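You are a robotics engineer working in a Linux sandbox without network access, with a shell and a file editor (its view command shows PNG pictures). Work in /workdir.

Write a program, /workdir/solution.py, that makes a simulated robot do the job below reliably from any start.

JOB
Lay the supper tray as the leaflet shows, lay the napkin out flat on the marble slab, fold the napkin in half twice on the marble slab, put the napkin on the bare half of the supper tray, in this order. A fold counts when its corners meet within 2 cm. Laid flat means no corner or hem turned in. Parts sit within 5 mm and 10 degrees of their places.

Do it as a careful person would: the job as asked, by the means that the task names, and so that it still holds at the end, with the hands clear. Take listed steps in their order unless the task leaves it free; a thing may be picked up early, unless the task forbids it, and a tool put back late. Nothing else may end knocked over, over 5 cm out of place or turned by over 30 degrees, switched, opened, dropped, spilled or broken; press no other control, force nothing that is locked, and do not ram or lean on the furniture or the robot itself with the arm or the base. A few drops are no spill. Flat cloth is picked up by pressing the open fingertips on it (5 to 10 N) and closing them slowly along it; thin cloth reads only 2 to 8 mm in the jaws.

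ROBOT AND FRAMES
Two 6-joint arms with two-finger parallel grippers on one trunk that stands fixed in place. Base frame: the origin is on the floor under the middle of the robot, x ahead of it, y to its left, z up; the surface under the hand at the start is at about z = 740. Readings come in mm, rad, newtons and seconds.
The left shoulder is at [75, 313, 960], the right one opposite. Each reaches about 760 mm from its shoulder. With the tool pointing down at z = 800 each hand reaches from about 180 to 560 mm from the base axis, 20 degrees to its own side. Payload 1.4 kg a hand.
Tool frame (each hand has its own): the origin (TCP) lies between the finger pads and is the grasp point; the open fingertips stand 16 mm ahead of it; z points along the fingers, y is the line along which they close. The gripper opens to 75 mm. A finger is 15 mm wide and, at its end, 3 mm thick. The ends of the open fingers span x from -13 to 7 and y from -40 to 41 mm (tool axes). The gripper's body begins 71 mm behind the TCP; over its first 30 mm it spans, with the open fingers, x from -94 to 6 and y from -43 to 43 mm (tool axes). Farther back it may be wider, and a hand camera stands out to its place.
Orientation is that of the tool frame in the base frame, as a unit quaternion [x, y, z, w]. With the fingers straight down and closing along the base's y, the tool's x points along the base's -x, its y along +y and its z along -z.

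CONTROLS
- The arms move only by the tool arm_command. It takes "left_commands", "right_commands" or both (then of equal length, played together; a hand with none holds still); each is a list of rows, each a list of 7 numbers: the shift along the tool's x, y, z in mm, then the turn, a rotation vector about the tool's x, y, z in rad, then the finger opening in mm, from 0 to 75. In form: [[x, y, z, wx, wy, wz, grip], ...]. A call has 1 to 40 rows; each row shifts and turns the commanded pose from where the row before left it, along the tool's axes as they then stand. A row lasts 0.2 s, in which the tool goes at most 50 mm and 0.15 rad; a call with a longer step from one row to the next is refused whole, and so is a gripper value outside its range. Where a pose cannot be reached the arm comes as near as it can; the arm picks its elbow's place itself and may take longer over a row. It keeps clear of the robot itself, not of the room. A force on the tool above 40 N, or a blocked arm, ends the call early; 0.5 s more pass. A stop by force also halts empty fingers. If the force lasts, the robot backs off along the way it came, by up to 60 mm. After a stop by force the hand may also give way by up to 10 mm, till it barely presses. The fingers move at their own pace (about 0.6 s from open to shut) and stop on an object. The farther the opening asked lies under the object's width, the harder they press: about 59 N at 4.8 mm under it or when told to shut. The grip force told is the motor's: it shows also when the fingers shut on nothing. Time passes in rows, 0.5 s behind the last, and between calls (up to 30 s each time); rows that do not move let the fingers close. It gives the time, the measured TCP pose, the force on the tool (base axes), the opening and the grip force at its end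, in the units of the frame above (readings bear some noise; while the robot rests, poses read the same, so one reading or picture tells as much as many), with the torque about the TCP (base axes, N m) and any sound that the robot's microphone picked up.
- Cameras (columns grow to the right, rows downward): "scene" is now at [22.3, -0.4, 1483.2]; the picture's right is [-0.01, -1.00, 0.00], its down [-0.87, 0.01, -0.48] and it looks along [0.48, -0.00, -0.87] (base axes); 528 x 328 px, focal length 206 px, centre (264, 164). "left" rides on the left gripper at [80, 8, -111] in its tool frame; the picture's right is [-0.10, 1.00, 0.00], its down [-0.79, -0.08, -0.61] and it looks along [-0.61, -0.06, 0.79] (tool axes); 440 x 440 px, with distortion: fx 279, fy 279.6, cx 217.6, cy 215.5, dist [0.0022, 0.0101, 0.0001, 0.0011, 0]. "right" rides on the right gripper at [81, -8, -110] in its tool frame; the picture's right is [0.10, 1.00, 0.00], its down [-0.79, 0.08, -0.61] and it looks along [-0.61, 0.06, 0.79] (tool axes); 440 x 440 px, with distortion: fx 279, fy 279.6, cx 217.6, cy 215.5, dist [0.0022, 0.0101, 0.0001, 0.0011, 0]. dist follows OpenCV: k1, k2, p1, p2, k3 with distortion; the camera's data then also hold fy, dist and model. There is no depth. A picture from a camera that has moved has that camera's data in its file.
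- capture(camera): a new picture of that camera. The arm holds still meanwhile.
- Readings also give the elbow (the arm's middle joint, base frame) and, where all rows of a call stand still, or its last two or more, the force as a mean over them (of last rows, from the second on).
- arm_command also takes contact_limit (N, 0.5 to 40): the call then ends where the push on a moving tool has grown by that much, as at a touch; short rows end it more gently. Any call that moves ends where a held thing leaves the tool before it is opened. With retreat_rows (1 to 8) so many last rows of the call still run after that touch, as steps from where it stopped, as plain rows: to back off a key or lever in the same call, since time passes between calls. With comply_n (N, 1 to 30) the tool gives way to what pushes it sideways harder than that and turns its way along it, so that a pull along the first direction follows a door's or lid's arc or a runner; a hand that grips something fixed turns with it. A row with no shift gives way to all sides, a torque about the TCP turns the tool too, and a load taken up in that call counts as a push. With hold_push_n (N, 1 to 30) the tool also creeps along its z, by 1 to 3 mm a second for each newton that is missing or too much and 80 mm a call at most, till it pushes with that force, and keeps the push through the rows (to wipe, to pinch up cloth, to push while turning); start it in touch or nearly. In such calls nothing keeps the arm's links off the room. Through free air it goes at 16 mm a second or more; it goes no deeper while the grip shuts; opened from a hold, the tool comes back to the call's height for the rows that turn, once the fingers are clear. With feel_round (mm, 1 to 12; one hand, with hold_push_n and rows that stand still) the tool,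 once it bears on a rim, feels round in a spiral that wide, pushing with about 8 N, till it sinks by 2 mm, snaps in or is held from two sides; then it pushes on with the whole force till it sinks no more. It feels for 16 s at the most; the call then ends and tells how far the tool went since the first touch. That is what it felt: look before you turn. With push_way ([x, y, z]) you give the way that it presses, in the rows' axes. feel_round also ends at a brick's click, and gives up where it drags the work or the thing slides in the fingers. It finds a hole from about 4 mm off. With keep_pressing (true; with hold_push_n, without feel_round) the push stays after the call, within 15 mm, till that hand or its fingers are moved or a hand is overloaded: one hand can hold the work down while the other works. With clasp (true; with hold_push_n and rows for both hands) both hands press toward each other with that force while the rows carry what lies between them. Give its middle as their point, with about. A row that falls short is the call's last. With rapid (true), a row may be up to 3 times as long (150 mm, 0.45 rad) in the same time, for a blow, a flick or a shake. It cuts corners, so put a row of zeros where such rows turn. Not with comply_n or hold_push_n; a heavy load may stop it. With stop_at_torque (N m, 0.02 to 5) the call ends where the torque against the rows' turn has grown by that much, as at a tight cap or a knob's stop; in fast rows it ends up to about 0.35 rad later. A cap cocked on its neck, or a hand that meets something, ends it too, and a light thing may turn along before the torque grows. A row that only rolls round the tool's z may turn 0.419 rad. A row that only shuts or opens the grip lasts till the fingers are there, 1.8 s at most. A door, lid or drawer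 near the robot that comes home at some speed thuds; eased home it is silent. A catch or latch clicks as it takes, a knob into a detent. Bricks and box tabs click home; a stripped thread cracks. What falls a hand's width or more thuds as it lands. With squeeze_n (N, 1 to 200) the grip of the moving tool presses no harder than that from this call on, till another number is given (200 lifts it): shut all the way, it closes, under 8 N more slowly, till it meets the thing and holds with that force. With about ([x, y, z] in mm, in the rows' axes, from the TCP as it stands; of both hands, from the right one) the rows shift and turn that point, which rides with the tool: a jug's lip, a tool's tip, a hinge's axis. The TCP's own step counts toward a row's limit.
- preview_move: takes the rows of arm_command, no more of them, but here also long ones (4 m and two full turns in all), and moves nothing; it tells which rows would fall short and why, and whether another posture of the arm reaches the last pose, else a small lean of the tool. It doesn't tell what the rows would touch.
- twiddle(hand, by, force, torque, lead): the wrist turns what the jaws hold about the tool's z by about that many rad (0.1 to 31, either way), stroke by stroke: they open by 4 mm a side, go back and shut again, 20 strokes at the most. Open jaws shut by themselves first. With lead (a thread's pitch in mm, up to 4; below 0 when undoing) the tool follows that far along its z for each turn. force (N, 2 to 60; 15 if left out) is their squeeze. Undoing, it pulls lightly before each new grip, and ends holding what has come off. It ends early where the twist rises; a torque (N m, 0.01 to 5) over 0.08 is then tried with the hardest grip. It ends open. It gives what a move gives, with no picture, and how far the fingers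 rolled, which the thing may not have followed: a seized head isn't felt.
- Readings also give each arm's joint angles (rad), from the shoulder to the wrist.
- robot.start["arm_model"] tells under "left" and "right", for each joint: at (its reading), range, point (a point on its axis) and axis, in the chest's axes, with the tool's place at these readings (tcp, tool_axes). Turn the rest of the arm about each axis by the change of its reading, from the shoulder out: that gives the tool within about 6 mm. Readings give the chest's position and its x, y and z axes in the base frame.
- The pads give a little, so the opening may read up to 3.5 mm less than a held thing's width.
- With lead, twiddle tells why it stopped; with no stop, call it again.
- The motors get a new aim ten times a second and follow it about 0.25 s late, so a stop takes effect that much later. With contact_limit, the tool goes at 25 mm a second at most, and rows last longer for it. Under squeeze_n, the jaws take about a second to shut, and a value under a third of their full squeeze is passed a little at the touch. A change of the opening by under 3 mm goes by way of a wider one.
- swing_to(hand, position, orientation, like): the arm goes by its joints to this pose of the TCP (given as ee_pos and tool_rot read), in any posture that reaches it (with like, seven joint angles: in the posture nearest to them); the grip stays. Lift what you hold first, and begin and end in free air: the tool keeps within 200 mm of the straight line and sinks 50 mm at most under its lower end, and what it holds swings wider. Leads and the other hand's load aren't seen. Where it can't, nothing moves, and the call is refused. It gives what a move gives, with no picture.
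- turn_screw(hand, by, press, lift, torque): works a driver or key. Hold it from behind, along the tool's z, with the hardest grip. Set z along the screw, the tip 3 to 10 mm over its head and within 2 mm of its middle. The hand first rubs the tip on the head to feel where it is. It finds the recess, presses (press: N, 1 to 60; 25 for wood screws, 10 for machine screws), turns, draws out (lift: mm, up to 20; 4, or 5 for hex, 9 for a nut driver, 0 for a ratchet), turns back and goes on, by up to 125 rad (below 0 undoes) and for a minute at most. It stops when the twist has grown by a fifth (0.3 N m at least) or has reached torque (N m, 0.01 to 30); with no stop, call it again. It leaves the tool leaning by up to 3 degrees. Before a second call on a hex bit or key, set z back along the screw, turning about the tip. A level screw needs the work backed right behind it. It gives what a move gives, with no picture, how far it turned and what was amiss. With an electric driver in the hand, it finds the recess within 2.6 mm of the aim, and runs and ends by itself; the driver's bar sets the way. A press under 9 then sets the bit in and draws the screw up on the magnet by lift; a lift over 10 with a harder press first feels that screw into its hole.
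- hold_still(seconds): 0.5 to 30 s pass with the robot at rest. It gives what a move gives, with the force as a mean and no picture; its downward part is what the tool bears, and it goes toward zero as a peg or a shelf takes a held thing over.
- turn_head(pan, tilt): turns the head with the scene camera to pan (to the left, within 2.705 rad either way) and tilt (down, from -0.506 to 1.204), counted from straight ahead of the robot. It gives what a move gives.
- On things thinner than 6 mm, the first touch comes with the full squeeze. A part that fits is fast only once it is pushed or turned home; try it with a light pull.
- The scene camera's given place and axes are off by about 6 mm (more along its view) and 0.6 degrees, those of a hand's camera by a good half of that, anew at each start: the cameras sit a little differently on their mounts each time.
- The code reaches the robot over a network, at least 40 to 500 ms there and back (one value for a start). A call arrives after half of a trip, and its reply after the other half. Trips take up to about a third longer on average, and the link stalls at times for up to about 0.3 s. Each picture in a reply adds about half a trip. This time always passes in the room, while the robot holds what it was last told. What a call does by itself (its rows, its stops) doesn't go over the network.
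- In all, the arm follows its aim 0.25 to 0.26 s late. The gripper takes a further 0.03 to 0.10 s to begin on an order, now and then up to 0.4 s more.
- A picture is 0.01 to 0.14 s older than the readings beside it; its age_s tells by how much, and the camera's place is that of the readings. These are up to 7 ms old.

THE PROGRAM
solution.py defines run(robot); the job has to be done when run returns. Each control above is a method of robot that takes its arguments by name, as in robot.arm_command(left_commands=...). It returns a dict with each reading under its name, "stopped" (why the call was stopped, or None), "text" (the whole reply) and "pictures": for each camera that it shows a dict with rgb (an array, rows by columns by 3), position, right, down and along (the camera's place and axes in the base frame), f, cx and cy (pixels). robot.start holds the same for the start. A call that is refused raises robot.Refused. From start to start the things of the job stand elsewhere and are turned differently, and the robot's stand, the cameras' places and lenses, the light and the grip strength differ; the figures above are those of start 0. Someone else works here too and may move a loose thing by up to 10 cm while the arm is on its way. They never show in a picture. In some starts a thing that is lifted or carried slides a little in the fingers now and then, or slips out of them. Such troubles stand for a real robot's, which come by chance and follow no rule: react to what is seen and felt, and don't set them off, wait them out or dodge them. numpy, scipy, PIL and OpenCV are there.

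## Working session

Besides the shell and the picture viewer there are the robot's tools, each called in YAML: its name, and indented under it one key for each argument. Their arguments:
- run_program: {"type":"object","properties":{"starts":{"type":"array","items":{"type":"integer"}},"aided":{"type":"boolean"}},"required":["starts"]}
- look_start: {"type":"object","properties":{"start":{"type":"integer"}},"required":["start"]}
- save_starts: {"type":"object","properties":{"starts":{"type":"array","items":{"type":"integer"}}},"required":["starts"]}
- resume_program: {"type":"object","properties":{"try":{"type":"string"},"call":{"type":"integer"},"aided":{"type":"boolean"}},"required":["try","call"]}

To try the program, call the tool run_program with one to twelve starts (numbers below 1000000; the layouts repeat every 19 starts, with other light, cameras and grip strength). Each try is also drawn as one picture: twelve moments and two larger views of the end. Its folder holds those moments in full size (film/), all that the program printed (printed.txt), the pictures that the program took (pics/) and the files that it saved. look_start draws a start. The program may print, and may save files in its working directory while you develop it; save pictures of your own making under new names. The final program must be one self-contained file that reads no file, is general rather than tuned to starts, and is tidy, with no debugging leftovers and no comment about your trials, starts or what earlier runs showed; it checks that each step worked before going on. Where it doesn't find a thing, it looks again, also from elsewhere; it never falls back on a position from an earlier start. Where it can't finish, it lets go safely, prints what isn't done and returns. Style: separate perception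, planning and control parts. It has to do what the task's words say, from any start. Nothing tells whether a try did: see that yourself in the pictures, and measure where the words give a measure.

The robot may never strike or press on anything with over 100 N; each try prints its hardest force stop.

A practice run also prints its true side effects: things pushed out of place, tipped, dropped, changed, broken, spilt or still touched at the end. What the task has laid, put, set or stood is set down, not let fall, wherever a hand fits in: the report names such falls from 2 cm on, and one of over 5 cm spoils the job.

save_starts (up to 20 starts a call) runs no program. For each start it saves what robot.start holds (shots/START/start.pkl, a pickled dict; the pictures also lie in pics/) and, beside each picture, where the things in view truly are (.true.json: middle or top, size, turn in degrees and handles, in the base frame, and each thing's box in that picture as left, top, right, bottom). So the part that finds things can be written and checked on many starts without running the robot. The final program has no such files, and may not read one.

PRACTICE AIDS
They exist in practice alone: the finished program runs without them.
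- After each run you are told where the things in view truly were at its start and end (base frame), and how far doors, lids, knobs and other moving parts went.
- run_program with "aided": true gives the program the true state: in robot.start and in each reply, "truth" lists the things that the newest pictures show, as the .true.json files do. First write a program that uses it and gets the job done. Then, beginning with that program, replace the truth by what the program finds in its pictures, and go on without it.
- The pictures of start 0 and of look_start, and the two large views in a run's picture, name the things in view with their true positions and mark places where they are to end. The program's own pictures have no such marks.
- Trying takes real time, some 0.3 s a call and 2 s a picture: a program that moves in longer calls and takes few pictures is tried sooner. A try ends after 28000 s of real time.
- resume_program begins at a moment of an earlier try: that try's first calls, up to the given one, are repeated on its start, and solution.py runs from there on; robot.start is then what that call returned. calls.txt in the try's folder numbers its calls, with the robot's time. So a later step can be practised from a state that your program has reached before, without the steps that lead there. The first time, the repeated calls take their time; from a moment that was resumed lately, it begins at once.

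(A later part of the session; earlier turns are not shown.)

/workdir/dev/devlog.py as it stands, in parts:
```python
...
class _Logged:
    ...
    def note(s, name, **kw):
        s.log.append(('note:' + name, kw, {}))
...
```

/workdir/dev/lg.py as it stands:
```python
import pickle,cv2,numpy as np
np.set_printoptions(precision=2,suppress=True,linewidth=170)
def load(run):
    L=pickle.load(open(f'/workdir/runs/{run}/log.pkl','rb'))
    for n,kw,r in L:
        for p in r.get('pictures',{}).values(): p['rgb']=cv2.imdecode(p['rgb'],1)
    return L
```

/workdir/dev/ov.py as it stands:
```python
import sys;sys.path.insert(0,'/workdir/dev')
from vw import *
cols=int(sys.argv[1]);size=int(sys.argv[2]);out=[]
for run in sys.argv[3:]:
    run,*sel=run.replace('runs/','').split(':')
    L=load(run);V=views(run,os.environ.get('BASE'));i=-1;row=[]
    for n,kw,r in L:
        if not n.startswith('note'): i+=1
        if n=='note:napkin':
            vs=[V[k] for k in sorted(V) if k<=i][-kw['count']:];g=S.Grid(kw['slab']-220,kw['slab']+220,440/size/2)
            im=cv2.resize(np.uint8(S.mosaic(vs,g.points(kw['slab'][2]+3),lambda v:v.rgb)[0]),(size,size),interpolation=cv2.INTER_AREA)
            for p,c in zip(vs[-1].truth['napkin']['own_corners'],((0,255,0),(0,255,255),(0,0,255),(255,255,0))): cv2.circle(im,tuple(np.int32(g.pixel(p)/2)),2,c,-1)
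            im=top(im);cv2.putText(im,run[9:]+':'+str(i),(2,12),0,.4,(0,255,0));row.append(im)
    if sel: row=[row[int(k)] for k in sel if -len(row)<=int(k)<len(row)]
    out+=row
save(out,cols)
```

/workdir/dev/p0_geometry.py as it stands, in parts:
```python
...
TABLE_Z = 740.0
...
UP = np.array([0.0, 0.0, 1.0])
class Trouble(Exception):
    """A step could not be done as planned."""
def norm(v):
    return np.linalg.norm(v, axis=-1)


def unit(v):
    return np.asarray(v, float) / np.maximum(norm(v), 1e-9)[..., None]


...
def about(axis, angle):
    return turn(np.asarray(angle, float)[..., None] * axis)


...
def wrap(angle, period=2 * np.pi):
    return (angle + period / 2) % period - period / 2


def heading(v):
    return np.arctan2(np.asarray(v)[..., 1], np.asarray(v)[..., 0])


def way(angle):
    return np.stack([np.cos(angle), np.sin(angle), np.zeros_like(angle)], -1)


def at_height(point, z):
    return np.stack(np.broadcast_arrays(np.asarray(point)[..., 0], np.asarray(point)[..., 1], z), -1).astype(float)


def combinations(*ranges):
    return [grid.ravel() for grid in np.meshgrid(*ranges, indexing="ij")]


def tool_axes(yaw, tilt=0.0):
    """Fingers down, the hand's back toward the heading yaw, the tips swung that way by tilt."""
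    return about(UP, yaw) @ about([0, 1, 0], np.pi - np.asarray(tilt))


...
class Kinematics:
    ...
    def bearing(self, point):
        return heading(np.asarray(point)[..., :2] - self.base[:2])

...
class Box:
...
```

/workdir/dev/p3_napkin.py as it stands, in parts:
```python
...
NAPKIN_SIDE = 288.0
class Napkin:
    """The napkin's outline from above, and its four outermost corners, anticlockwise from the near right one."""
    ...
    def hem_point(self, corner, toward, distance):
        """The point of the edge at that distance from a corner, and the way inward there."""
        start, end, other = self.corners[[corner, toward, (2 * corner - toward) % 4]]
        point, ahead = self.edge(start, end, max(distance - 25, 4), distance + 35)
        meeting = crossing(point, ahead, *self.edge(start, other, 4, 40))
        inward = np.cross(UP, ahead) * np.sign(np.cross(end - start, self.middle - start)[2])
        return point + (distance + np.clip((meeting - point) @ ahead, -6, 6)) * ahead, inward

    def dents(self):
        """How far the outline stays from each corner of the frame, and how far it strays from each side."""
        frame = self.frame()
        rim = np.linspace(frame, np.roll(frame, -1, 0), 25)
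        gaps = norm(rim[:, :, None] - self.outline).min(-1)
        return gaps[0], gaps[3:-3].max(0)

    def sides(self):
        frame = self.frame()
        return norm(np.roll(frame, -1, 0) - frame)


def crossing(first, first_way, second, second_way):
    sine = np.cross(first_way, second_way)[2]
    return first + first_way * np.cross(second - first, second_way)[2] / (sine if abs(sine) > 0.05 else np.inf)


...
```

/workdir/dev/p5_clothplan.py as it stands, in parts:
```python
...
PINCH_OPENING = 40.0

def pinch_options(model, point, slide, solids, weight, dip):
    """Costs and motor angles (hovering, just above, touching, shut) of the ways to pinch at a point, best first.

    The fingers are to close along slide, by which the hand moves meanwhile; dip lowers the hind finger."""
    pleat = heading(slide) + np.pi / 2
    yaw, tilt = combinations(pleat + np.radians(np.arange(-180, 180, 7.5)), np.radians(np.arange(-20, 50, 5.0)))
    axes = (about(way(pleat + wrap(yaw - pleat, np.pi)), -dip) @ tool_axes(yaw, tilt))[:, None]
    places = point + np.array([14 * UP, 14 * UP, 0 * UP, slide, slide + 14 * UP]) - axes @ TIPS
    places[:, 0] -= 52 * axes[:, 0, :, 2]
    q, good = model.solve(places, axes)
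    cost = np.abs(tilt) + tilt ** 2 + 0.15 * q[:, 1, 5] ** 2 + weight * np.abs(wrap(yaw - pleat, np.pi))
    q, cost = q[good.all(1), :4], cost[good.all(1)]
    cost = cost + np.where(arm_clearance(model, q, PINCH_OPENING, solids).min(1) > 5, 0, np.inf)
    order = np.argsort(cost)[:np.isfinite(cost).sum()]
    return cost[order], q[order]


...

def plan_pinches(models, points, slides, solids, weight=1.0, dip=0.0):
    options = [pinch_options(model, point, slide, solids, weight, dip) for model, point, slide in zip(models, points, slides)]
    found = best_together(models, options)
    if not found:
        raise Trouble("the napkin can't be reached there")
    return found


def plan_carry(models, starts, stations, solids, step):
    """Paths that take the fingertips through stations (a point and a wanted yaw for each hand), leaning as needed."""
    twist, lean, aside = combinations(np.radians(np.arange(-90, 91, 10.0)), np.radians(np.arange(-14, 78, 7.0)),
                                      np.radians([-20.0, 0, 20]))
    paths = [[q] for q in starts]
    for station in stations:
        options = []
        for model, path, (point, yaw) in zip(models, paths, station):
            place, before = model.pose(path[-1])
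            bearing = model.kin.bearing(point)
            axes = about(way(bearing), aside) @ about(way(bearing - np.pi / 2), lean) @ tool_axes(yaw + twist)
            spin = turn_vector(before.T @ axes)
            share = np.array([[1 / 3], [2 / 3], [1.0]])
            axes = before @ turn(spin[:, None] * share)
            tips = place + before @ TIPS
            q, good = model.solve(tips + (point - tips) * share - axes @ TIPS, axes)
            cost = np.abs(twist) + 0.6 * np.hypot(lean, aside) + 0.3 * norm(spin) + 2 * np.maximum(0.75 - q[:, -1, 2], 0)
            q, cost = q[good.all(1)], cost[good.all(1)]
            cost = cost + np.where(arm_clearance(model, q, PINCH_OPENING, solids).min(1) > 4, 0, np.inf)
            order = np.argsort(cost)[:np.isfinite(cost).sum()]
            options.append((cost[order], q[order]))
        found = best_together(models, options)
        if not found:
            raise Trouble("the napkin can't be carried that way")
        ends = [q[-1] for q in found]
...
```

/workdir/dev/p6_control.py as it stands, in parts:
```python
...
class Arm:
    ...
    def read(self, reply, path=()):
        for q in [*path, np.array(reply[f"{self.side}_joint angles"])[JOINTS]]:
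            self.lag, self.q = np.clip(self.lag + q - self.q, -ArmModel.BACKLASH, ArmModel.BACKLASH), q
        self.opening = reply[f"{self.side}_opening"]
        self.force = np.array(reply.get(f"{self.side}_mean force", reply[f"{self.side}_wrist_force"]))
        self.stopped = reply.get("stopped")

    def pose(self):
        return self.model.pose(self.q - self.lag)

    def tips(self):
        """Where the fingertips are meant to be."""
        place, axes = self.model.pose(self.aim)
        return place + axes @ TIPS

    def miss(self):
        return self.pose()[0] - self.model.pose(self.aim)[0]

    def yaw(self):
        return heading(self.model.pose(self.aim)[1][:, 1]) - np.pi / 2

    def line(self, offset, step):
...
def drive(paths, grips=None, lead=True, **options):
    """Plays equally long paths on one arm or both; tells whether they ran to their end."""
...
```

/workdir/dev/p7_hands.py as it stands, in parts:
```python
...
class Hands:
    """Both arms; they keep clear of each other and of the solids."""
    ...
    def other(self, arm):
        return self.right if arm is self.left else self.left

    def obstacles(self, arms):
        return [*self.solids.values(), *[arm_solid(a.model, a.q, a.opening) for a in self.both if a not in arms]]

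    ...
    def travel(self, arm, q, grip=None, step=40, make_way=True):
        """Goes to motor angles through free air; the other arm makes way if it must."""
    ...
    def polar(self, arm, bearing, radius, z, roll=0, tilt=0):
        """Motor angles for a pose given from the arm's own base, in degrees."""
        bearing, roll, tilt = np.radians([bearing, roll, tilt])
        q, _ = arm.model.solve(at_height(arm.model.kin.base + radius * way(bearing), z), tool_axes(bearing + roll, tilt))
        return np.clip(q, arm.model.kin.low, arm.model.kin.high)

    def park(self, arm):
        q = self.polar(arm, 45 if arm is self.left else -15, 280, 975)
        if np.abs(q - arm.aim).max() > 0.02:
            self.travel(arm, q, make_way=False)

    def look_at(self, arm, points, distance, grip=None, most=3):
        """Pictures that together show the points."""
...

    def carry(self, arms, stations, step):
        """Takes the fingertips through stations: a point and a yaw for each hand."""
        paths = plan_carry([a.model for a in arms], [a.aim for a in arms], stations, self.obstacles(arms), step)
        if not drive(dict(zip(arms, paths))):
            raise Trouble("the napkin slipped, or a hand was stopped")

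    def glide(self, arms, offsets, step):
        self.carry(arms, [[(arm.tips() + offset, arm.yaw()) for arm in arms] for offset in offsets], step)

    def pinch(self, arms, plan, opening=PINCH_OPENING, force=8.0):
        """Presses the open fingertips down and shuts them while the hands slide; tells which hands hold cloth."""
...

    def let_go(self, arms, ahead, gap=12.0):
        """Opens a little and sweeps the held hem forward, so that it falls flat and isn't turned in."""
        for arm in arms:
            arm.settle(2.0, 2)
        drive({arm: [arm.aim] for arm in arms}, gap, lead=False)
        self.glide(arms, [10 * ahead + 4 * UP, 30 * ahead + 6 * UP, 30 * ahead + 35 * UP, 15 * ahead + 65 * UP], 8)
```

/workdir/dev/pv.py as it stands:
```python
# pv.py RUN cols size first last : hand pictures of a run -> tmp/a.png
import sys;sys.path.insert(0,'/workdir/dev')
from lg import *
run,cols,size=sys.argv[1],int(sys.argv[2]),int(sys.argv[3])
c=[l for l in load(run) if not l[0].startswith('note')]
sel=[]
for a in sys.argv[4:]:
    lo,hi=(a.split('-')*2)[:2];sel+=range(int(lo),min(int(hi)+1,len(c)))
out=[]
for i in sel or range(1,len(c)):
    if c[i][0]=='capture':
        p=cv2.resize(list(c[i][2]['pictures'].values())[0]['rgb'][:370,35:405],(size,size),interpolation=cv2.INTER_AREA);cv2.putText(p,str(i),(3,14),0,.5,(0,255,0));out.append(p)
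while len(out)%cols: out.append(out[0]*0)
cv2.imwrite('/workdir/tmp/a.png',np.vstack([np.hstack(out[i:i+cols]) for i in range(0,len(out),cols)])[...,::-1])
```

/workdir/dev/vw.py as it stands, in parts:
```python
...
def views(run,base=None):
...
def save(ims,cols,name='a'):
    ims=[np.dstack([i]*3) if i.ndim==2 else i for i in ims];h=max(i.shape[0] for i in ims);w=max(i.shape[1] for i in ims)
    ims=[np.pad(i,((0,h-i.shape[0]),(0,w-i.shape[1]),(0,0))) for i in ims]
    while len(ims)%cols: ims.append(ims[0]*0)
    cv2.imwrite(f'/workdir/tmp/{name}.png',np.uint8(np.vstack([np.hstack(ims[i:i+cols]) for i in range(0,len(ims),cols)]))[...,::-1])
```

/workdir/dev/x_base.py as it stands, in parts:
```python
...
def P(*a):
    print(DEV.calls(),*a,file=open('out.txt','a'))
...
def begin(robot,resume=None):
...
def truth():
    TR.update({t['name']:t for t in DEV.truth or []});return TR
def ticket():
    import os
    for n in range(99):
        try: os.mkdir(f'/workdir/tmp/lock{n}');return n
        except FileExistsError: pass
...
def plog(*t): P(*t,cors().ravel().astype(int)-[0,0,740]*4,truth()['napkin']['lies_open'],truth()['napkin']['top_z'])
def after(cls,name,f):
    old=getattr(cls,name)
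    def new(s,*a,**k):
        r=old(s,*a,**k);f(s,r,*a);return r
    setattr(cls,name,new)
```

View /workdir/tmp/a.png

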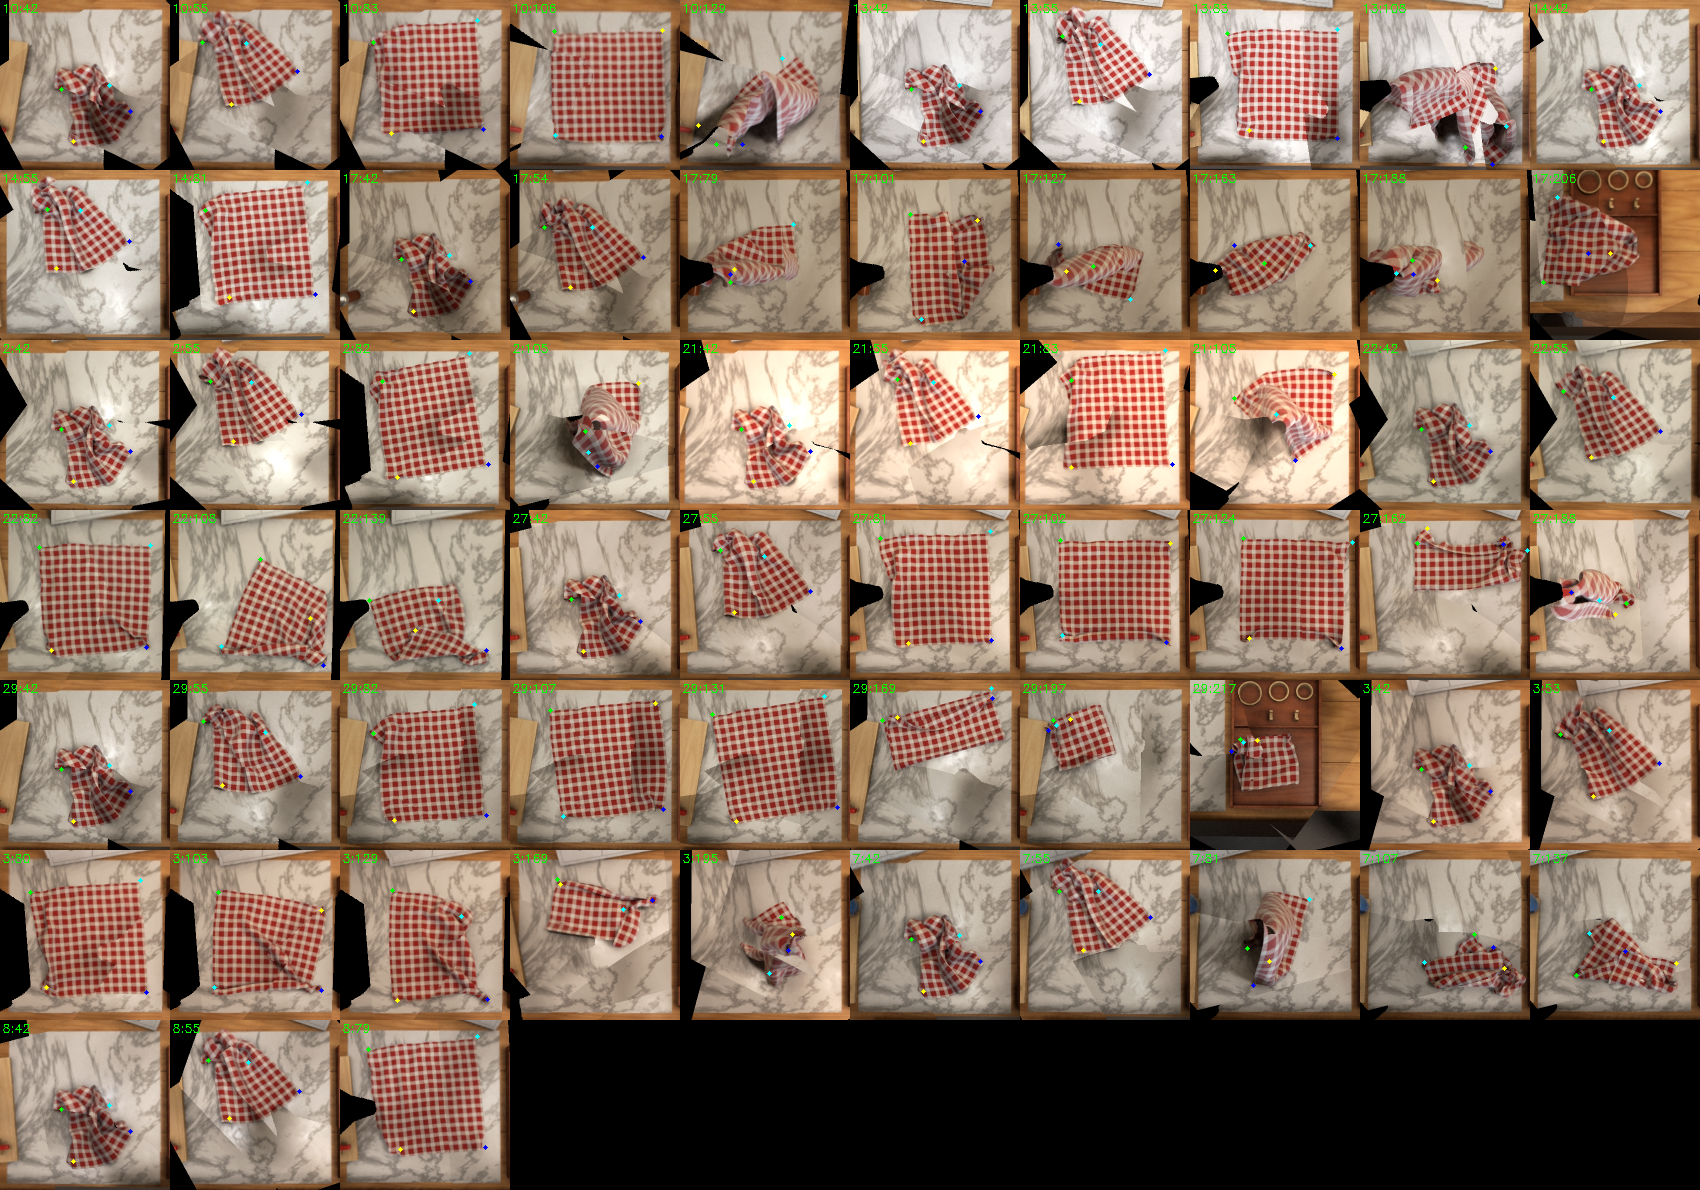

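```bash
cd /workdir; for s in 2 7 10 13 17 21 22 3; do echo == $s; grep -E 'pinch \[|letgo' runs/023_start$s/out.txt | sed 's/  */ /g' | sed -n '2,7p' | awk '/pinch/{sub(/\] \[.*/,"");printf "%s ",$0;next}{print $0}' | sed 's/[0-9]* letgo//;s/pinch//'; done; cat > tmp/t.py <<'E'
import sys;sys.path.insert(0,'/workdir/dev')
from vw import *
out=[]
for run,i in (('2',105),('7',81),('17',79),('21',108),('3',195)):
    V=views('023_start'+run);k=[j for j in V if j<=i][-1];out.append(cv2.resize(np.uint8(255*(V[k].rgb[140:340,130:330]/255)**.7),(330,330)))
save(out,5)
E
python3 tmp/t.py
```

```text
== 2
64  [(2.6, 87, -10), (1.8, 89, 36)  [477 440 1 551 214 1 264 165 12 229 400 1] 0.85 769.0
91  [(2.1, 11, 4), (1.7, -24, -4)  [501 449 17 259 426 72 230 152 5 511 179 21] 0.92 825.0
== 7
64  [(2.3, -264, -10), (1.6, 83, 30)  [446 405 1 532 165 1 242 136 13 247 355 79] 0.79 836.0
90  [(1.5, -18, 0), (2.0, -262, 29)  [366 204 17 294 334 1 332 154 17 279 125 1] 0.27 788.0
116  [(1.8, 43, -21), (1.8, 88, 14)  [259 379 33 370 347 12 322 253 30 291 120 10] 0.33 776.0
== 10
64  [(1.9, -87, 9), (1.6, -57, -14)  [474 362 1 533 94 1 250 79 4 239 316 4] 0.85 767.0
92  [(2.2, 2, 8), (1.6, 53, 19)  [503 336 13 234 331 18 232 57 22 506 54 10] 0.96 762.0
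116  [(1.9, -7, 4), (1.6, -43, -9)  [488 352 1 518 69 1 225 48 2 249 316 71] 0.89 819.0
== 13
64  [(1.8, 85, -10), (1.8, -53, -19)  [498 352 1 509 67 1 227 69 5 246 297 3] 0.88 769.0
93  [(1.9, 0, 3), (1.8, -220, 23)  [451 325 1 248 313 66 216 69 21 478 68 33] 0.86 815.0
118  [(1.8, 7, -13), (0.0, -50, -14) == 17
63  [(2.7, 80, -9), (1.5, -228, 9)  [480 312 1 542 53 1 258 30 11 263 251 75] 0.8 827.0
88  [(1.9, 52, -5), (1.5, 21, 29)  [521 243 8 248 215 14 397 103 10 503 71 24] 0.59 769.0
112  [(1.5, 29, 9), (2.3, -52, -9)  [457 183 1 322 -52 9 257 50 1 270 281 92] 0.52 832.0
== 21
64  [(1.9, -264, -10), (1.6, 83, 34)  [481 417 1 558 173 1 263 155 7 255 417 1] 0.86 769.0
92  [(1.9, 2, 9), (1.6, -32, -4)  [499 452 16 260 431 74 225 156 1 499 174 19] 0.91 827.0
116  [(1.9, -1, 18), (1.9, -182, -19) == 22
64  [(1.6, -259, -15), (1.8, 70, 34)  [539 449 3 544 160 1 279 171 15 272 416 1] 0.91 759.0
93  [(2.1, 0, 29), (2.4, -179, -9)  [506 317 3 285 415 4 268 168 66 353 188 1] 0.56 806.0
119  [(2.1, 10, -5), (3.4, 71, 15)  [400 474 4 401 295 1 272 172 4 323 355 19] 0.5 766.0
== 3
61  [(2.0, -255, -15), (1.2, 22, 45)  [526 470 1 557 187 1 265 171 8 279 430 1] 0.9 769.0
89  [(2.0, -3, 29), (1.6, -179, 0)  [525 424 14 278 435 20 271 158 4 478 157 13] 0.78 762.0
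112  [(2.0, 3, 0), (1.6, 60, 30)  [531 413 1 464 236 19 248 169 29 246 401 1] 0.65 769.0
```

View /workdir/tmp/a.png

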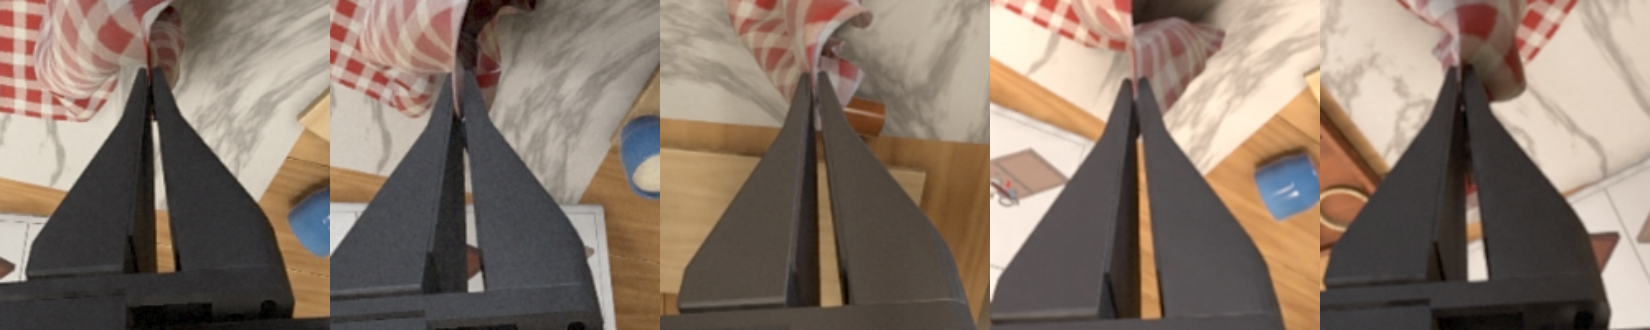

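```bash
cd /workdir; python3 - <<'E'
import pickle
for s,i in (('2',101),('7',76),('17',75),('21',103)):
    L=[l for l in pickle.load(open(f'runs/023_start{s}/log.pkl','rb')) if not l[0].startswith('note')]
    print([(l[2]['left_opening'],l[2]['left_grasp_force']) for l in L[i-3:i+3] if l[0]=='arm_command'])
E
grep -h variant runs/023_start{29,27}/out.txt; awk '$1>130' runs/023_start29/out.txt | sed 's/  */ /g'| cut -c1-170;  awk '$1>123 && $1<163' runs/023_start27/out.txt | sed 's/  */ /g'| cut -c1-170;python3 dev/ov.py 4 330 023_start29:-3:-2:-1 023_start27:5; cp tmp/a.png tmp/b.png;  python3 dev/pv.py 023_start29 7 190 140-160 175-215; python3 -c "
import cv2,numpy as np
a=cv2.imread('tmp/a.png');b=cv2.imread('tmp/b.png');cv2.imwrite('tmp/a.png',np.vstack([b,a[:,:1320]]))"
```

```text
[(2.1, 25.8), (12.1, 0.2), (12.1, 0.3), (12.1, 0.3), (1.8, 49.8)]
[(2.2, 29.0), (2.2, 28.5), (12.2, 0.3), (12.2, 0.5), (12.2, 0.6), (2.3, 8.6)]
[(2.7, 28.1), (12.5, 0.0), (12.5, 0.1), (12.5, 0.2), (2.3, 57.8)]
[(11.8, 0.1), (11.8, 0.8), (1.9, 49.8), (1.9, 50.0)]
37 variant 1
37 variant 8
131 LOOK 0.98 [286. 291. 285. 289.] [ 9. 4. 6. 11. 5. 5. 5. 2.] [495 365 1 543 76 1 256 43 1 220 304 1] 0.97 757.0
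140 pinch [(2.0, -72, -10), (2.2, -261, 19)] [236 305 276 61] [480 369 1 534 82 1 282 46 6 242 297 20] 0.92 770.0
140 track [236 305 9 276 61 6] [480 369 1 534 82 1 282 46 6 242 297 20] 0.92 770.0
143 track [306 314 74 349 75 81] [480 369 1 534 82 1 353 62 82 310 309 86] 0.7 837.0
146 track [355 320 115 397 83 123] [480 369 1 534 82 1 401 70 126 358 315 127] 0.53 878.0
149 track [388 326 100 433 89 104] [480 369 1 534 82 1 437 76 106 392 321 112] 0.5 863.0
152 track [423 330 77 465 91 74] [480 369 1 534 82 1 470 77 75 427 325 89] 0.49 840.0
155 track [446 334 44 491 98 49] [480 369 1 534 82 1 496 85 51 449 328 56] 0.46 807.0
164 letgo [480 367 1 563 84 1 537 81 4 488 328 34] 0.46 774.0
169 LOOK 0.45 [129. 287. 132. 293.] [1. 3. 7. 1. 3. 3. 2. 1.] [480 367 1 563 84 1 537 81 4 488 328 34] 0.46 774.0
175 pinch [(2.8, 14, 9)] [511 98] [483 359 1 539 84 1 537 103 21 488 321 35] 0.43 775.0
175 track [508 98 4] [483 359 1 539 84 1 537 103 21 488 321 35] 0.43 775.0
177 track [489 166 66] [482 360 1 520 158 50 522 173 79 485 323 35] 0.34 829.0
179 track [476 215 110] [482 360 1 506 207 94 508 222 123 482 323 37] 0.27 873.0
181 track [460 250 92] [482 360 1 490 242 77 493 257 105 481 323 37] 0.25 856.0
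183 track [451 286 70] [482 360 1 481 278 54 482 294 82 478 324 38] 0.23 833.0
185 track [445 310 44] [481 361 1 475 300 30 477 317 58 477 323 26] 0.23 808.0
191 letgo [481 363 1 467 356 37 454 375 22 484 320 22] 0.24 777.0
197 LOOK 0.22 [135. 147. 124. 153.] [4. 7. 9. 7. 2. 5. 8. 5.] [481 363 1 467 356 37 454 375 22 484 320 22] 0.24 777.0
203 pinch [(1.7, 18, 0)] [454 241] [478 373 1 473 364 32 445 386 22 484 329 19] 0.24 772.0
204 track [455 183 44] [490 309 1 485 303 31 462 330 5 493 265 20] 0.22 797.0
206 track [299 20 42] [389 112 1 380 108 33 375 144 4 370 71 19] 0.21 792.0
208 track [ 303 -148 20] [352 -10 9 345 -21 44 320 13 27 350 -56 25] 0.24 784.0
213 letgo [352 -10 9 345 -19 43 320 13 27 350 -55 27] 0.24 783.0
217 LOOK 0.2 [128. 146. 114. 146.] [7. 5. 4. 7. 5. 7. 8. 2.] [352 -10 9 345 -19 43 320 13 27 350 -55 27] 0.24 783.0
124 LOOK 0.82 [255. 266. 258. 268.] [3. 1. 5. 3. 4. 3. 2. 3.] [512 211 1 500 -70 5 227 -43 12 252 196 32] 0.8 773.0
133 pinch [(1.6, -76, 0), (1.9, 82, 14)] [268 210 266 -29] [500 200 1 471 -84 5 254 -39 10 273 190 49] 0.76 789.0
133 track [268 209 9 264 -28 7] [500 200 1 471 -84 5 254 -39 10 273 190 49] 0.76 789.0
136 track [336 209 87 328 -26 85] [499 202 1 476 -84 1 319 -36 86 341 190 126] 0.54 866.0
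139 track [381 206 139 374 -24 142] [499 201 1 477 -84 1 364 -33 144 386 188 179] 0.4 919.0
142 track [410 205 120 401 -29 120] [498 201 1 477 -84 1 391 -38 122 415 186 160] 0.37 900.0
145 track [439 207 77 435 -31 79] [498 201 1 477 -84 1 425 -41 81 444 189 117] 0.35 857.0
148 track [463 205 44 456 -29 45] [498 201 1 477 -85 1 446 -38 47 468 187 84] 0.35 824.0
157 letgo [498 201 1 480 -84 1 495 -22 47 538 176 16] 0.39 787.0
162 LOOK 0.38 [ 98. 257. 138. 303.] [29. 3. 1. 23. 20. 14. 7. 10.] [498 201 1 480 -84 1 495 -22 47 538 176 16] 0.39 787.0
```

View /workdir/tmp/a.png

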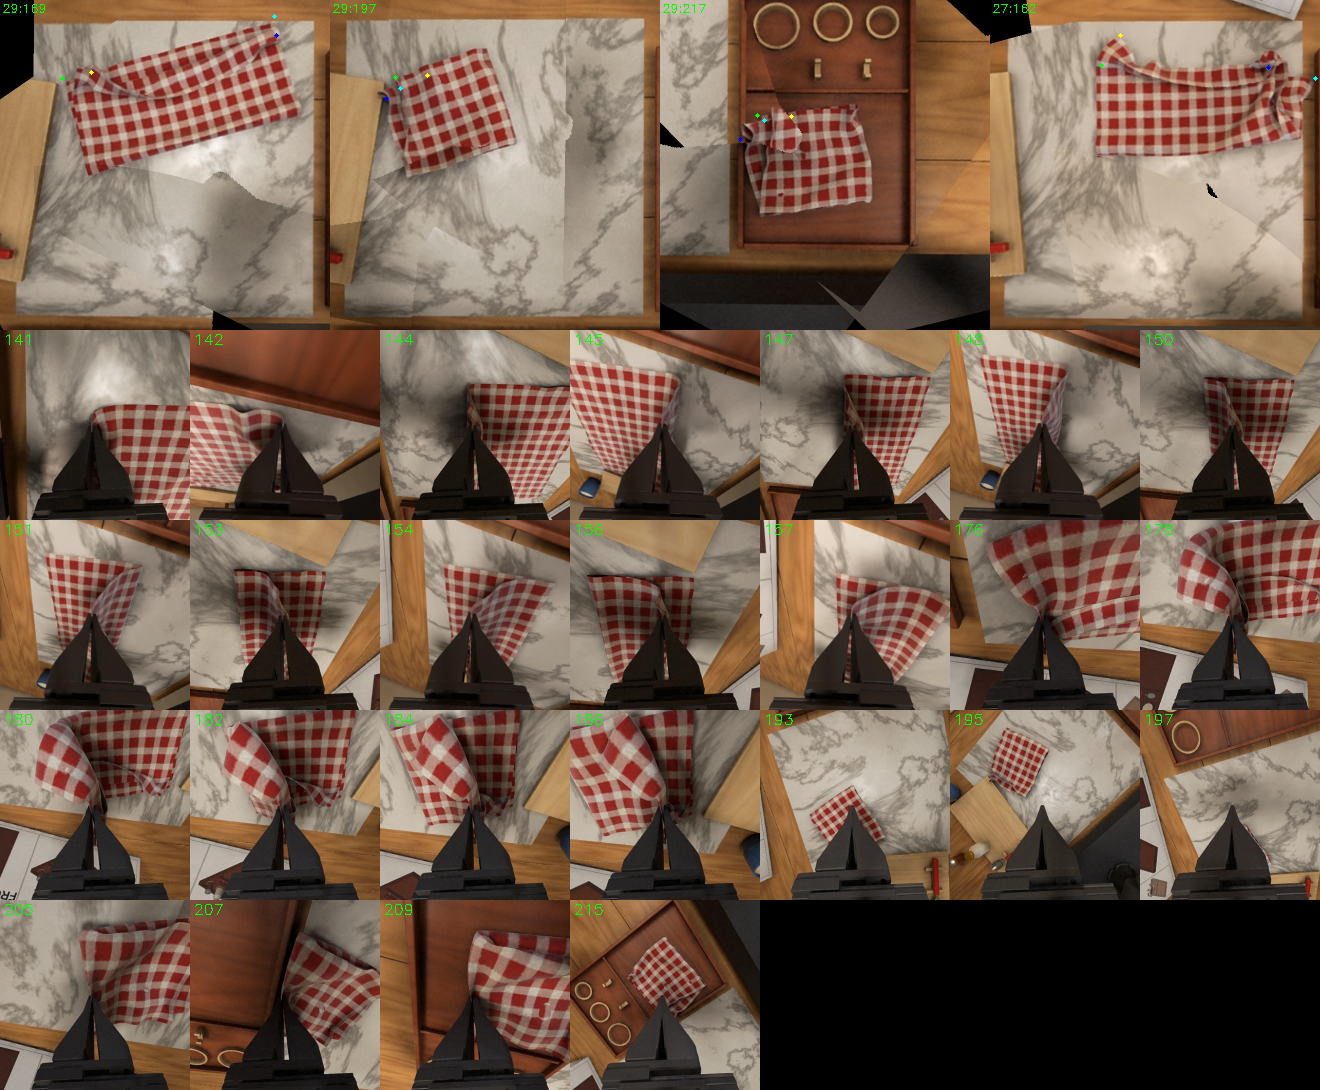

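```bash
cd /workdir
python3 - <<'E'
p='dev/p5_clothplan.py';s=open(p).read()
s=s.replace("def pinch_options(model, point, slide, solids, weight, dip):","def pinch_options(model, point, slide, later, solids, weight, dip):")
s=s.replace('''dip lowers the hind finger."""''','''dip lowers the hind finger.
    later is a place where the hand must be able to close along another heading, and that heading."""''')
s=s.replace('''    q, cost = q[good.all(1), :4]''','''    if later is not None:
        roll = wrap(yaw + later[1] - heading(slide) - model.kin.bearing(later[0]))
        cost = cost + 4 * np.maximum(np.abs(roll) - 1.85, 0)
    q, cost = q[good.all(1), :4]''')
s=s.replace('''def plan_pinches(models, points, slides, solids, weight=1.0, dip=0.0):
    options = [pinch_options(model, point, slide, solids, weight, dip) for model, point, slide in zip(models, points, slides)]''','''def plan_pinches(models, wishes, solids, weight=1.0, dip=0.0):
    options = [pinch_options(model, *wish, solids, weight, dip) for model, wish in zip(models, wishes)]''')
s=s.replace("(a point and a wanted yaw for each hand)","(a point and wanted axes for each hand)")
s=s.replace('''combinations(np.radians(np.arange(-90, 91, 10.0)), np.radians(np.arange(-14, 78, 7.0)),
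                                      np.radians([-20.0, 0, 20]))''','''combinations(np.radians([-90, -60, -40, -25, -12, 0, 12, 25, 40, 60, 90]),
                                      np.radians(np.arange(-36, 79, 6)), np.radians([-30, -15, 0, 15, 30]))''')
s=s.replace("(point, yaw) in zip","(point, wanted) in zip").replace("lean) @ tool_axes(yaw + twist)","lean) @ about(UP, twist) @ wanted")
s=s.replace("cost = np.abs(twist) + 0.6","cost = 1.3 * np.abs(twist) + 0.6")
open(p,'w').write(s)
p='dev/p6_control.py';s=open(p).read()
s=s.replace('''    def yaw(self):
        return heading(self.model.pose(self.aim)[1][:, 1]) - np.pi / 2
''','''    def axes(self):
        return self.model.pose(self.aim)[1]
''')
open(p,'w').write(s)
p='dev/p7_hands.py';s=open(p).read()
s=s.replace("arm.yaw()","arm.axes()").replace("a point and a yaw","a point and wanted axes").replace("45 if arm is self.left else -15","45 if arm is self.left else 15")
s=s.replace("def carry(self, arms, stations, step):","def carry(self, arms, stations, step, grips=None):").replace("drive(dict(zip(arms, paths))):","drive(dict(zip(arms, paths)), grips):")
s=s.replace("def glide(self, arms, offsets, step):","def glide(self, arms, offsets, step, grips=None):").replace("for offset in offsets], step)","for offset in offsets], step, grips)")
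a=s.index("    def let_go")
s=s[:a]+'''    def let_go(self, arms, ahead):
        """Opens and sweeps the held hem forward with the hind finger, so that it falls flat and isn't turned in."""
        self.glide(arms, [14 * ahead + 2 * UP, 36 * ahead + 3 * UP], 5, [10, 20, 30])
        self.glide(arms, [25 * UP, 60 * UP - 25 * ahead], 12, [30, 30, PINCH_OPENING])
'''
open(p,'w').write(s)
E
cat > dev/p9_cloth.py <<'E'


# ======================================================================================
# The job: the napkin
# ======================================================================================

STUB = 23.0             # this much of a pinched hem stands between the fingers
CORNER_INSET = 12.0
TAUT = 9.0              # each hand is told to go this much farther than a held hem lets it


class NapkinWork:
    """Corners are counted anticlockwise from the near right one."""

    def __init__(self, hands, table):
        self.hands, self.table = hands, table
        self.middle = at_height([np.clip(392, table.slab[0] - 45, table.slab[0] + 30), table.slab[1] - 35], TABLE_Z)

    def look(self):
        hands, square = self.hands, np.array(combinations(*[np.linspace(-165, 165, 7)] * 2, [0])).T
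        hands.park(hands.right)
        self.views = hands.look_at(hands.left, self.middle + square, 370, 0)
        self.napkin = Napkin(self.views, self.table.slab, self.table.tray)
        return self.napkin

    def plan_hems(self, arms, takes, laters=(None, None), dip=0.5):
        """takes gives each hand's corner, the neighbour along the edge to be held, and the distance from the corner."""
        hems = [self.napkin.hem_point(*take) for take in takes]
        wishes = [(point + (PINCH_OPENING / 2 - 10) * inward, 13 * inward, later) for (point, inward), later in zip(hems, laters)]
        return plan_pinches([a.model for a in arms], wishes, self.hands.obstacles(self.hands.both), 3, dip / PINCH_OPENING)

    def take(self, arms, plan, **options):
        if not all(self.hands.pinch(arms, plan, **options)):
            raise Trouble("the fingers closed on nothing")

    def put_down(self):
        """After a mishap: a hand that still holds cloth lays it down, and both hands rise."""
        hands = self.hands
        for arm in sorted(hands.both, key=lambda arm: 0.4 < arm.opening < 12):
            if 0.4 < arm.opening < 12 and arm.grip == 0:
                outward = unit(at_height(arm.tips(), TABLE_Z) - self.middle)
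                if arm.tips()[2] > TABLE_Z + 60:
                    outward = unit([-1, 0.7 if arm is hands.left else -0.7, 0])
                    hands.park(hands.other(arm))
                    hands.carry([arm], [[(self.middle + d * outward + z * UP, arm.axes())]
                                        for d, z in ((-60, 240), (130, 12))], 20)
                hands.let_go([arm], outward)
            elif arm.tips()[2] < TABLE_Z + 70:
                hands.glide([arm], [60 * UP], 15, PINCH_OPENING)

    def draw_out(self):
        """Pulls the crumpled napkin by its far left part, so that two corners lie apart and within reach."""
        hands, arms, napkin = self.hands, [self.hands.left], self.napkin
        inward = unit(napkin.middle - napkin.corners[2])
        point = napkin.corners[2] + 30 * inward
        self.take(arms, plan_pinches([arms[0].model], [(point, inward, None)], hands.obstacles(hands.both)), opening=50)
        pull = self.middle + [70, 125, 0] - point
        hands.glide(arms, [0.1 * pull + 20 * UP, 0.95 * pull + 20 * UP, pull], 15)
        hands.glide(arms, [30 * UP, 80 * UP], 10, [15, 30, 45])

    def plan_spread(self, first, second, inset):
        chord = wrap(heading(self.napkin.corners[first] - self.napkin.corners[second]) - np.pi / 2)
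        takes = [(first, second, inset), (second, first, CORNER_INSET)]
        inwards = [heading(self.napkin.hem_point(*take)[1]) for take in takes]
        turns = [-chord - wrap(inward - chord, np.pi) for inward in inwards]
        laters = [(self.middle + [-120, y, 0], inward + turned) for y, inward, turned in zip((130, -130), inwards, turns)]
        return self.plan_hems(self.hands.both, takes, laters), turns, NAPKIN_SIDE - inset - CORNER_INSET

    def spread(self, plan, turns, width):
        """Lifts the napkin by two corners, lets it hang with a taut hem and lays it down toward the robot."""
        hands, arms, middle = self.hands, self.hands.both, self.middle
        self.take(arms, plan)
        between, centre = arms[0].tips() - arms[1].tips(), (arms[0].tips() + arms[1].tips()) / 2
        chord, half, held = wrap(heading(between) - np.pi / 2), norm(between) / 2 + 4, [arm.axes() for arm in arms]

        def station(point, share=1.0):
            across = half * way((1 - share) * chord + np.pi / 2)
            return [(point + side * across, about(UP, share * turned) @ axes) for side, turned, axes in zip((1, -1), turns, held)]

        above, hang = at_height(centre + 70 * unit(self.napkin.middle - centre), 880), middle + [80, 0, 300]
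        hands.carry(arms, [station(above, 0), station(at_height((above + middle) / 2, 980), 0.4),
                           station(middle + [20, 0, 290], 0.8), station(hang)], 25)
        while (arms[1].miss() - arms[0].miss())[1] / 2 < TAUT - 2 and half < width / 2 + TAUT:
            half = min(half + 8, width / 2 + TAUT)
            hands.carry(arms, [station(hang)], 6)
        path = [(172, 295), (170, 266), (107, 242), (22, 158), (-58, 78), (-124, 10)]
        hands.carry(arms, [station(middle + [x, 0, z]) for x, z in path], 15)
        hands.let_go(arms, way(np.pi))

    def lay_flat(self):
        for attempt in range(5):
            napkin = self.look()
            if napkin.is_flat():
                return
            try:
                if attempt == 0 or napkin.area < 0.3 * NAPKIN_SIDE ** 2:
                    self.draw_out()
                else:
                    self.spread(*self.choose_spread())
            except Trouble as trouble:
                P("TROUBLE", trouble)
                self.put_down()
        raise Trouble("the napkin doesn't lie flat")

    def choose_spread(self):
        napkin = self.napkin
        crumpled = napkin.area < 0.6 * NAPKIN_SIDE ** 2
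        for first, second in [(3, 0), (1, 0), (0, 1)] if crumpled else [(1, 0), (0, 1), (3, 0)]:
            try:
                return self.plan_spread(first, second, 28 if crumpled else CORNER_INSET)
            except Trouble:
                continue
        raise Trouble("no two corners are within reach")

    def fold(self, arms, takes, landing, dip):
        """Takes an edge over to the opposite one."""
        hands, frame = self.hands, self.napkin.frame()
        a, b, _ = takes[0]
        ahead = unit(frame[(2 * a - b) % 4] + frame[(a + 2) % 4] - frame[a] - frame[b])
        self.take(arms, self.plan_hems(arms, takes, [(frame[(2 * a - b) % 4], heading(ahead)) for a, b, _ in takes], dip))
        starts, held, goals = np.array([at_height(arm.tips(), TABLE_Z) for arm in arms]), [arm.axes() for arm in arms], []
        for start, (a, b, _) in zip(starts, takes):
            onto, beside = frame[(2 * a - b) % 4], frame[(a + 2) % 4]
            goals.append(onto + (start - frame[a]) @ unit(frame[b] - frame[a]) * unit(beside - onto) - STUB * ahead)
        half = norm(starts[0] - starts[-1]) / 2 + TAUT
        starts, goals = [ends.mean(0) + half * unit(ends - ends.mean(0)) for ends in (starts, np.array(goals))]
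        path = [(0.03, 16), (0.12, 35), (0.3, 82), (0.5, 125), (0.65, 108), (0.8, 76), (0.9, 45), (0.96, landing + 13), (1, landing)]
        hands.carry(arms, [list(zip(starts + share * (goals - starts) + z * UP, held)) for share, z in path], 12)
        hands.let_go(arms, ahead)

    def fold_hanging(self):
        hands, arms, frame, middle = self.hands, self.hands.both, self.napkin.frame(), self.middle
        self.take(arms, self.plan_hems(arms, [(3, 2, norm(frame[3] - frame[2]) / 2), (0, 1, norm(frame[1] - frame[0]) / 2)]))
        half, held = norm(arms[0].tips() - arms[1].tips()) / 2 + TAUT, [arm.axes() for arm in arms]
        path = [(0, 25), (0, 100), (40, 160), (85, 150), (83, 122), (35, 95), (-50, 12)]
        hands.carry(arms, [[(middle + [x, y, z], axes) for y, axes in zip((half, -half), held)] for x, z in path], 12)
        hands.let_go(arms, way(np.pi))

    def move_to_tray(self):
        hands, arms, frame = self.hands, [self.hands.left], self.napkin.frame()
        take = 0, 1, norm(frame[1] - frame[0]) / 2
        self.take(arms, self.plan_hems(arms, [take], [(self.table.bare, np.pi / 2)], 1.5), force=10)
        start, ahead = at_height(arms[0].tips(), TABLE_Z), way(-np.pi / 2)
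        held = about(UP, np.pi / 2 - heading(self.napkin.hem_point(*take)[1])) @ arms[0].axes()
        goal = at_height(self.table.bare + (NAPKIN_SIDE / 4 - STUB + 8) * ahead, TABLE_Z)
        hands.solids.pop("tray")
        path = [start + 20 * ahead + 40 * UP, goal - 210 * ahead + 50 * UP, goal - 40 * ahead + 50 * UP, goal + 20 * UP]
        hands.carry(arms, [[(point, held)] for point in path], 12)
        hands.let_go(arms, 0.6 * ahead)
E
cat >> dev/p3_napkin.py <<'E'
E
python3 - <<'E'
p='/workdir/dev/p3_napkin.py';s=open(p).read()
s=s.replace('''

def crossing(''','''
    def is_flat(self):
        return self.sides().min() > NAPKIN_SIDE - 13 and np.max(self.dents()) < 12


def crossing(''')
open(p,'w').write(s)
E
cat > dev/x_cloth.py <<'E'

def yaw_of(x): return int(np.degrees(wrap(heading(x.axes()[:,1])-np.pi/2)))
after(Hands,'pinch',lambda s,r,arms,*a:plog('pinch',[(x.opening,yaw_of(x),int(np.degrees(np.arcsin(-x.pose()[1][2,0])))) for x in arms],np.array([x.tips()[:2] for x in arms]).ravel().astype(int)))
_lg=Hands.let_go
def let_go(s,arms,ahead):
    plog('landed',np.array([[*(a.tips()+a.miss()-[0,0,740]),a.miss()[1],yaw_of(a)] for a in arms]).ravel().astype(int))
    for a in arms: a.look()
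    _lg(s,arms,ahead)
Hands.let_go=let_go
def looked(s,r):
    DEV.note('napkin',count=len(s.views),slab=s.table.slab);plog('LOOK',round(r.area/288**2,2),r.sides().astype(int),np.round(r.dents()).ravel().astype(int))
after(NapkinWork,'look',looked)
class Tb: pass
def run(robot):
    n=ticket();H=begin(robot);T=Tb();tray=np.array(truth()['supper tray']['centre']);T.slab=at_height(tray+[15,330,0],740);T.bare=tray+[-64,0,0];P('variant',n)
    H.solids=dict(tray=Box(tray,[170,115,12]),things=Box(tray+[125,0,30],[35,105,48]),leaflet=Box(T.slab+[310,0,130],[5,330,150],about([0,1,0],.47)))
    T.tray=H.solids['tray'];W=NapkinWork(H,T)
    try:
        W.lay_flat()
        if n%2 and tray[1]<-75: W.fold_hanging()
        else: W.fold(H.both,[(3,0,12),(0,3,12)],10,.5)
        W.look()
        W.fold([H.left],[(1,0,(13,13,30)[n%3])],13,1);W.look()
        W.move_to_tray()
        W.middle=at_height(T.bare,748);W.table.slab=W.middle;W.look()
    finally: quiet(H)
E
cat >> dev/x_base.py <<'E'
def quiet(H):
    try:
        for a,b in((H.left,95),(H.right,0)): H.travel(a,H.polar(a,b,430,1250,0,120))
    except Exception as e: P('quiet',e)
E
sed -i 's/def new(s,\*a,\*\*k):/def new(s,*a,**k):/' dev/x_base.py; sh b.sh x_cloth.py; export OMP_NUM_THREADS=1 OPENBLAS_NUM_THREADS=1; python3 dev/fake.py 2 8 3 10 7 9 2>&1 | cut -c1-300; grep -E 'TROU|quiet|landed' tmp/out.txt | cut -c1-80
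```

```text
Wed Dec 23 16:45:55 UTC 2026
real time 12 cpu 12
2 ['46 pinch [(1.5, -38, 0)', '59 pinch [(1.5, 88, 0), (1.5, 98, 34)', '82 pinch [(1.5, 0, 9), (1.5, -44, -4)', '101 pinch [(1.5, 89, 0), (1.5, 90, 4)', '117 pinch [(1.5, 0, 4)', '131 pinch [(1.5, 0, 0)'] 

real time 12 cpu 24
8 ['46 pinch [(1.5, -38, 0)', '59 pinch [(1.5, 88, -9), (1.5, 120, 9)', '84 pinch [(1.5, -7, 25), (1.5, -44, -4)', '101 pinch [(1.5, 0, 0), (1.5, 0, 4)', '117 pinch [(1.5, -7, 25)', '129 pinch [(1.5, 0, 0)'] 

real time 12 cpu 35
3 ['46 pinch [(1.5, -38, 0)', '59 pinch [(1.5, 88, 0), (1.5, 98, 34)', '82 pinch [(1.5, -7, 19), (1.5, -44, -4)', '101 pinch [(1.5, 89, 0), (1.5, 90, 4)', '117 pinch [(1.5, 7, 0)', '131 pinch [(1.5, 0, 0)'] 

real time 12 cpu 46
10 ['46 pinch [(1.5, -38, 0)', '59 pinch [(1.5, 88, -9), (1.5, 128, 14)', '86 pinch [(1.5, 0, 10), (1.5, -44, -4)', '107 pinch [(1.5, 0, 0), (1.5, 0, 4)', '123 pinch [(1.5, 0, 10)', '135 pinch [(1.5, 0, 0)'] 

real time 12 cpu 58
7 ['46 pinch [(1.5, -38, 0)', '59 pinch [(1.5, 88, -4), (1.5, 98, 24)', '84 pinch [(1.5, 0, 10), (1.5, -44, -4)', '103 pinch [(1.5, 90, 0), (1.5, 90, 4)', '121 pinch [(1.5, 0, 4)', '133 pinch [(1.5, 0, 0)'] 

real time 12 cpu 69
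9 ['46 pinch [(1.5, -38, 0)', '59 pinch [(1.5, 88, 0), (1.5, 105, 34)', '84 pinch [(1.5, 0, 20), (1.5, 45, 19)', '105 pinch [(1.5, 90, 0), (1.5, 90, 4)', '121 pinch [(1.5, 0, 10)', '135 pinch [(1.5, 0, 0)'] 

66 landed [296 377  10   0  90 297 111  10   0  75] [453 341   1 463 216   1 396
87 landed [296 385  10   0  90 297 103   9   0 135] [453 341   1 463 216   1 396
106 landed [542 388  10   1  90 540 105  10   1  85] [453 341   1 463 216   1 39
122 landed [535 365  13  -1   0] [453 341   1 463 216   1 396 161   1 319 309   
136 landed [ 387 -105   20    1    0] [453 341   1 463 216   1 396 161   1 319 3
```

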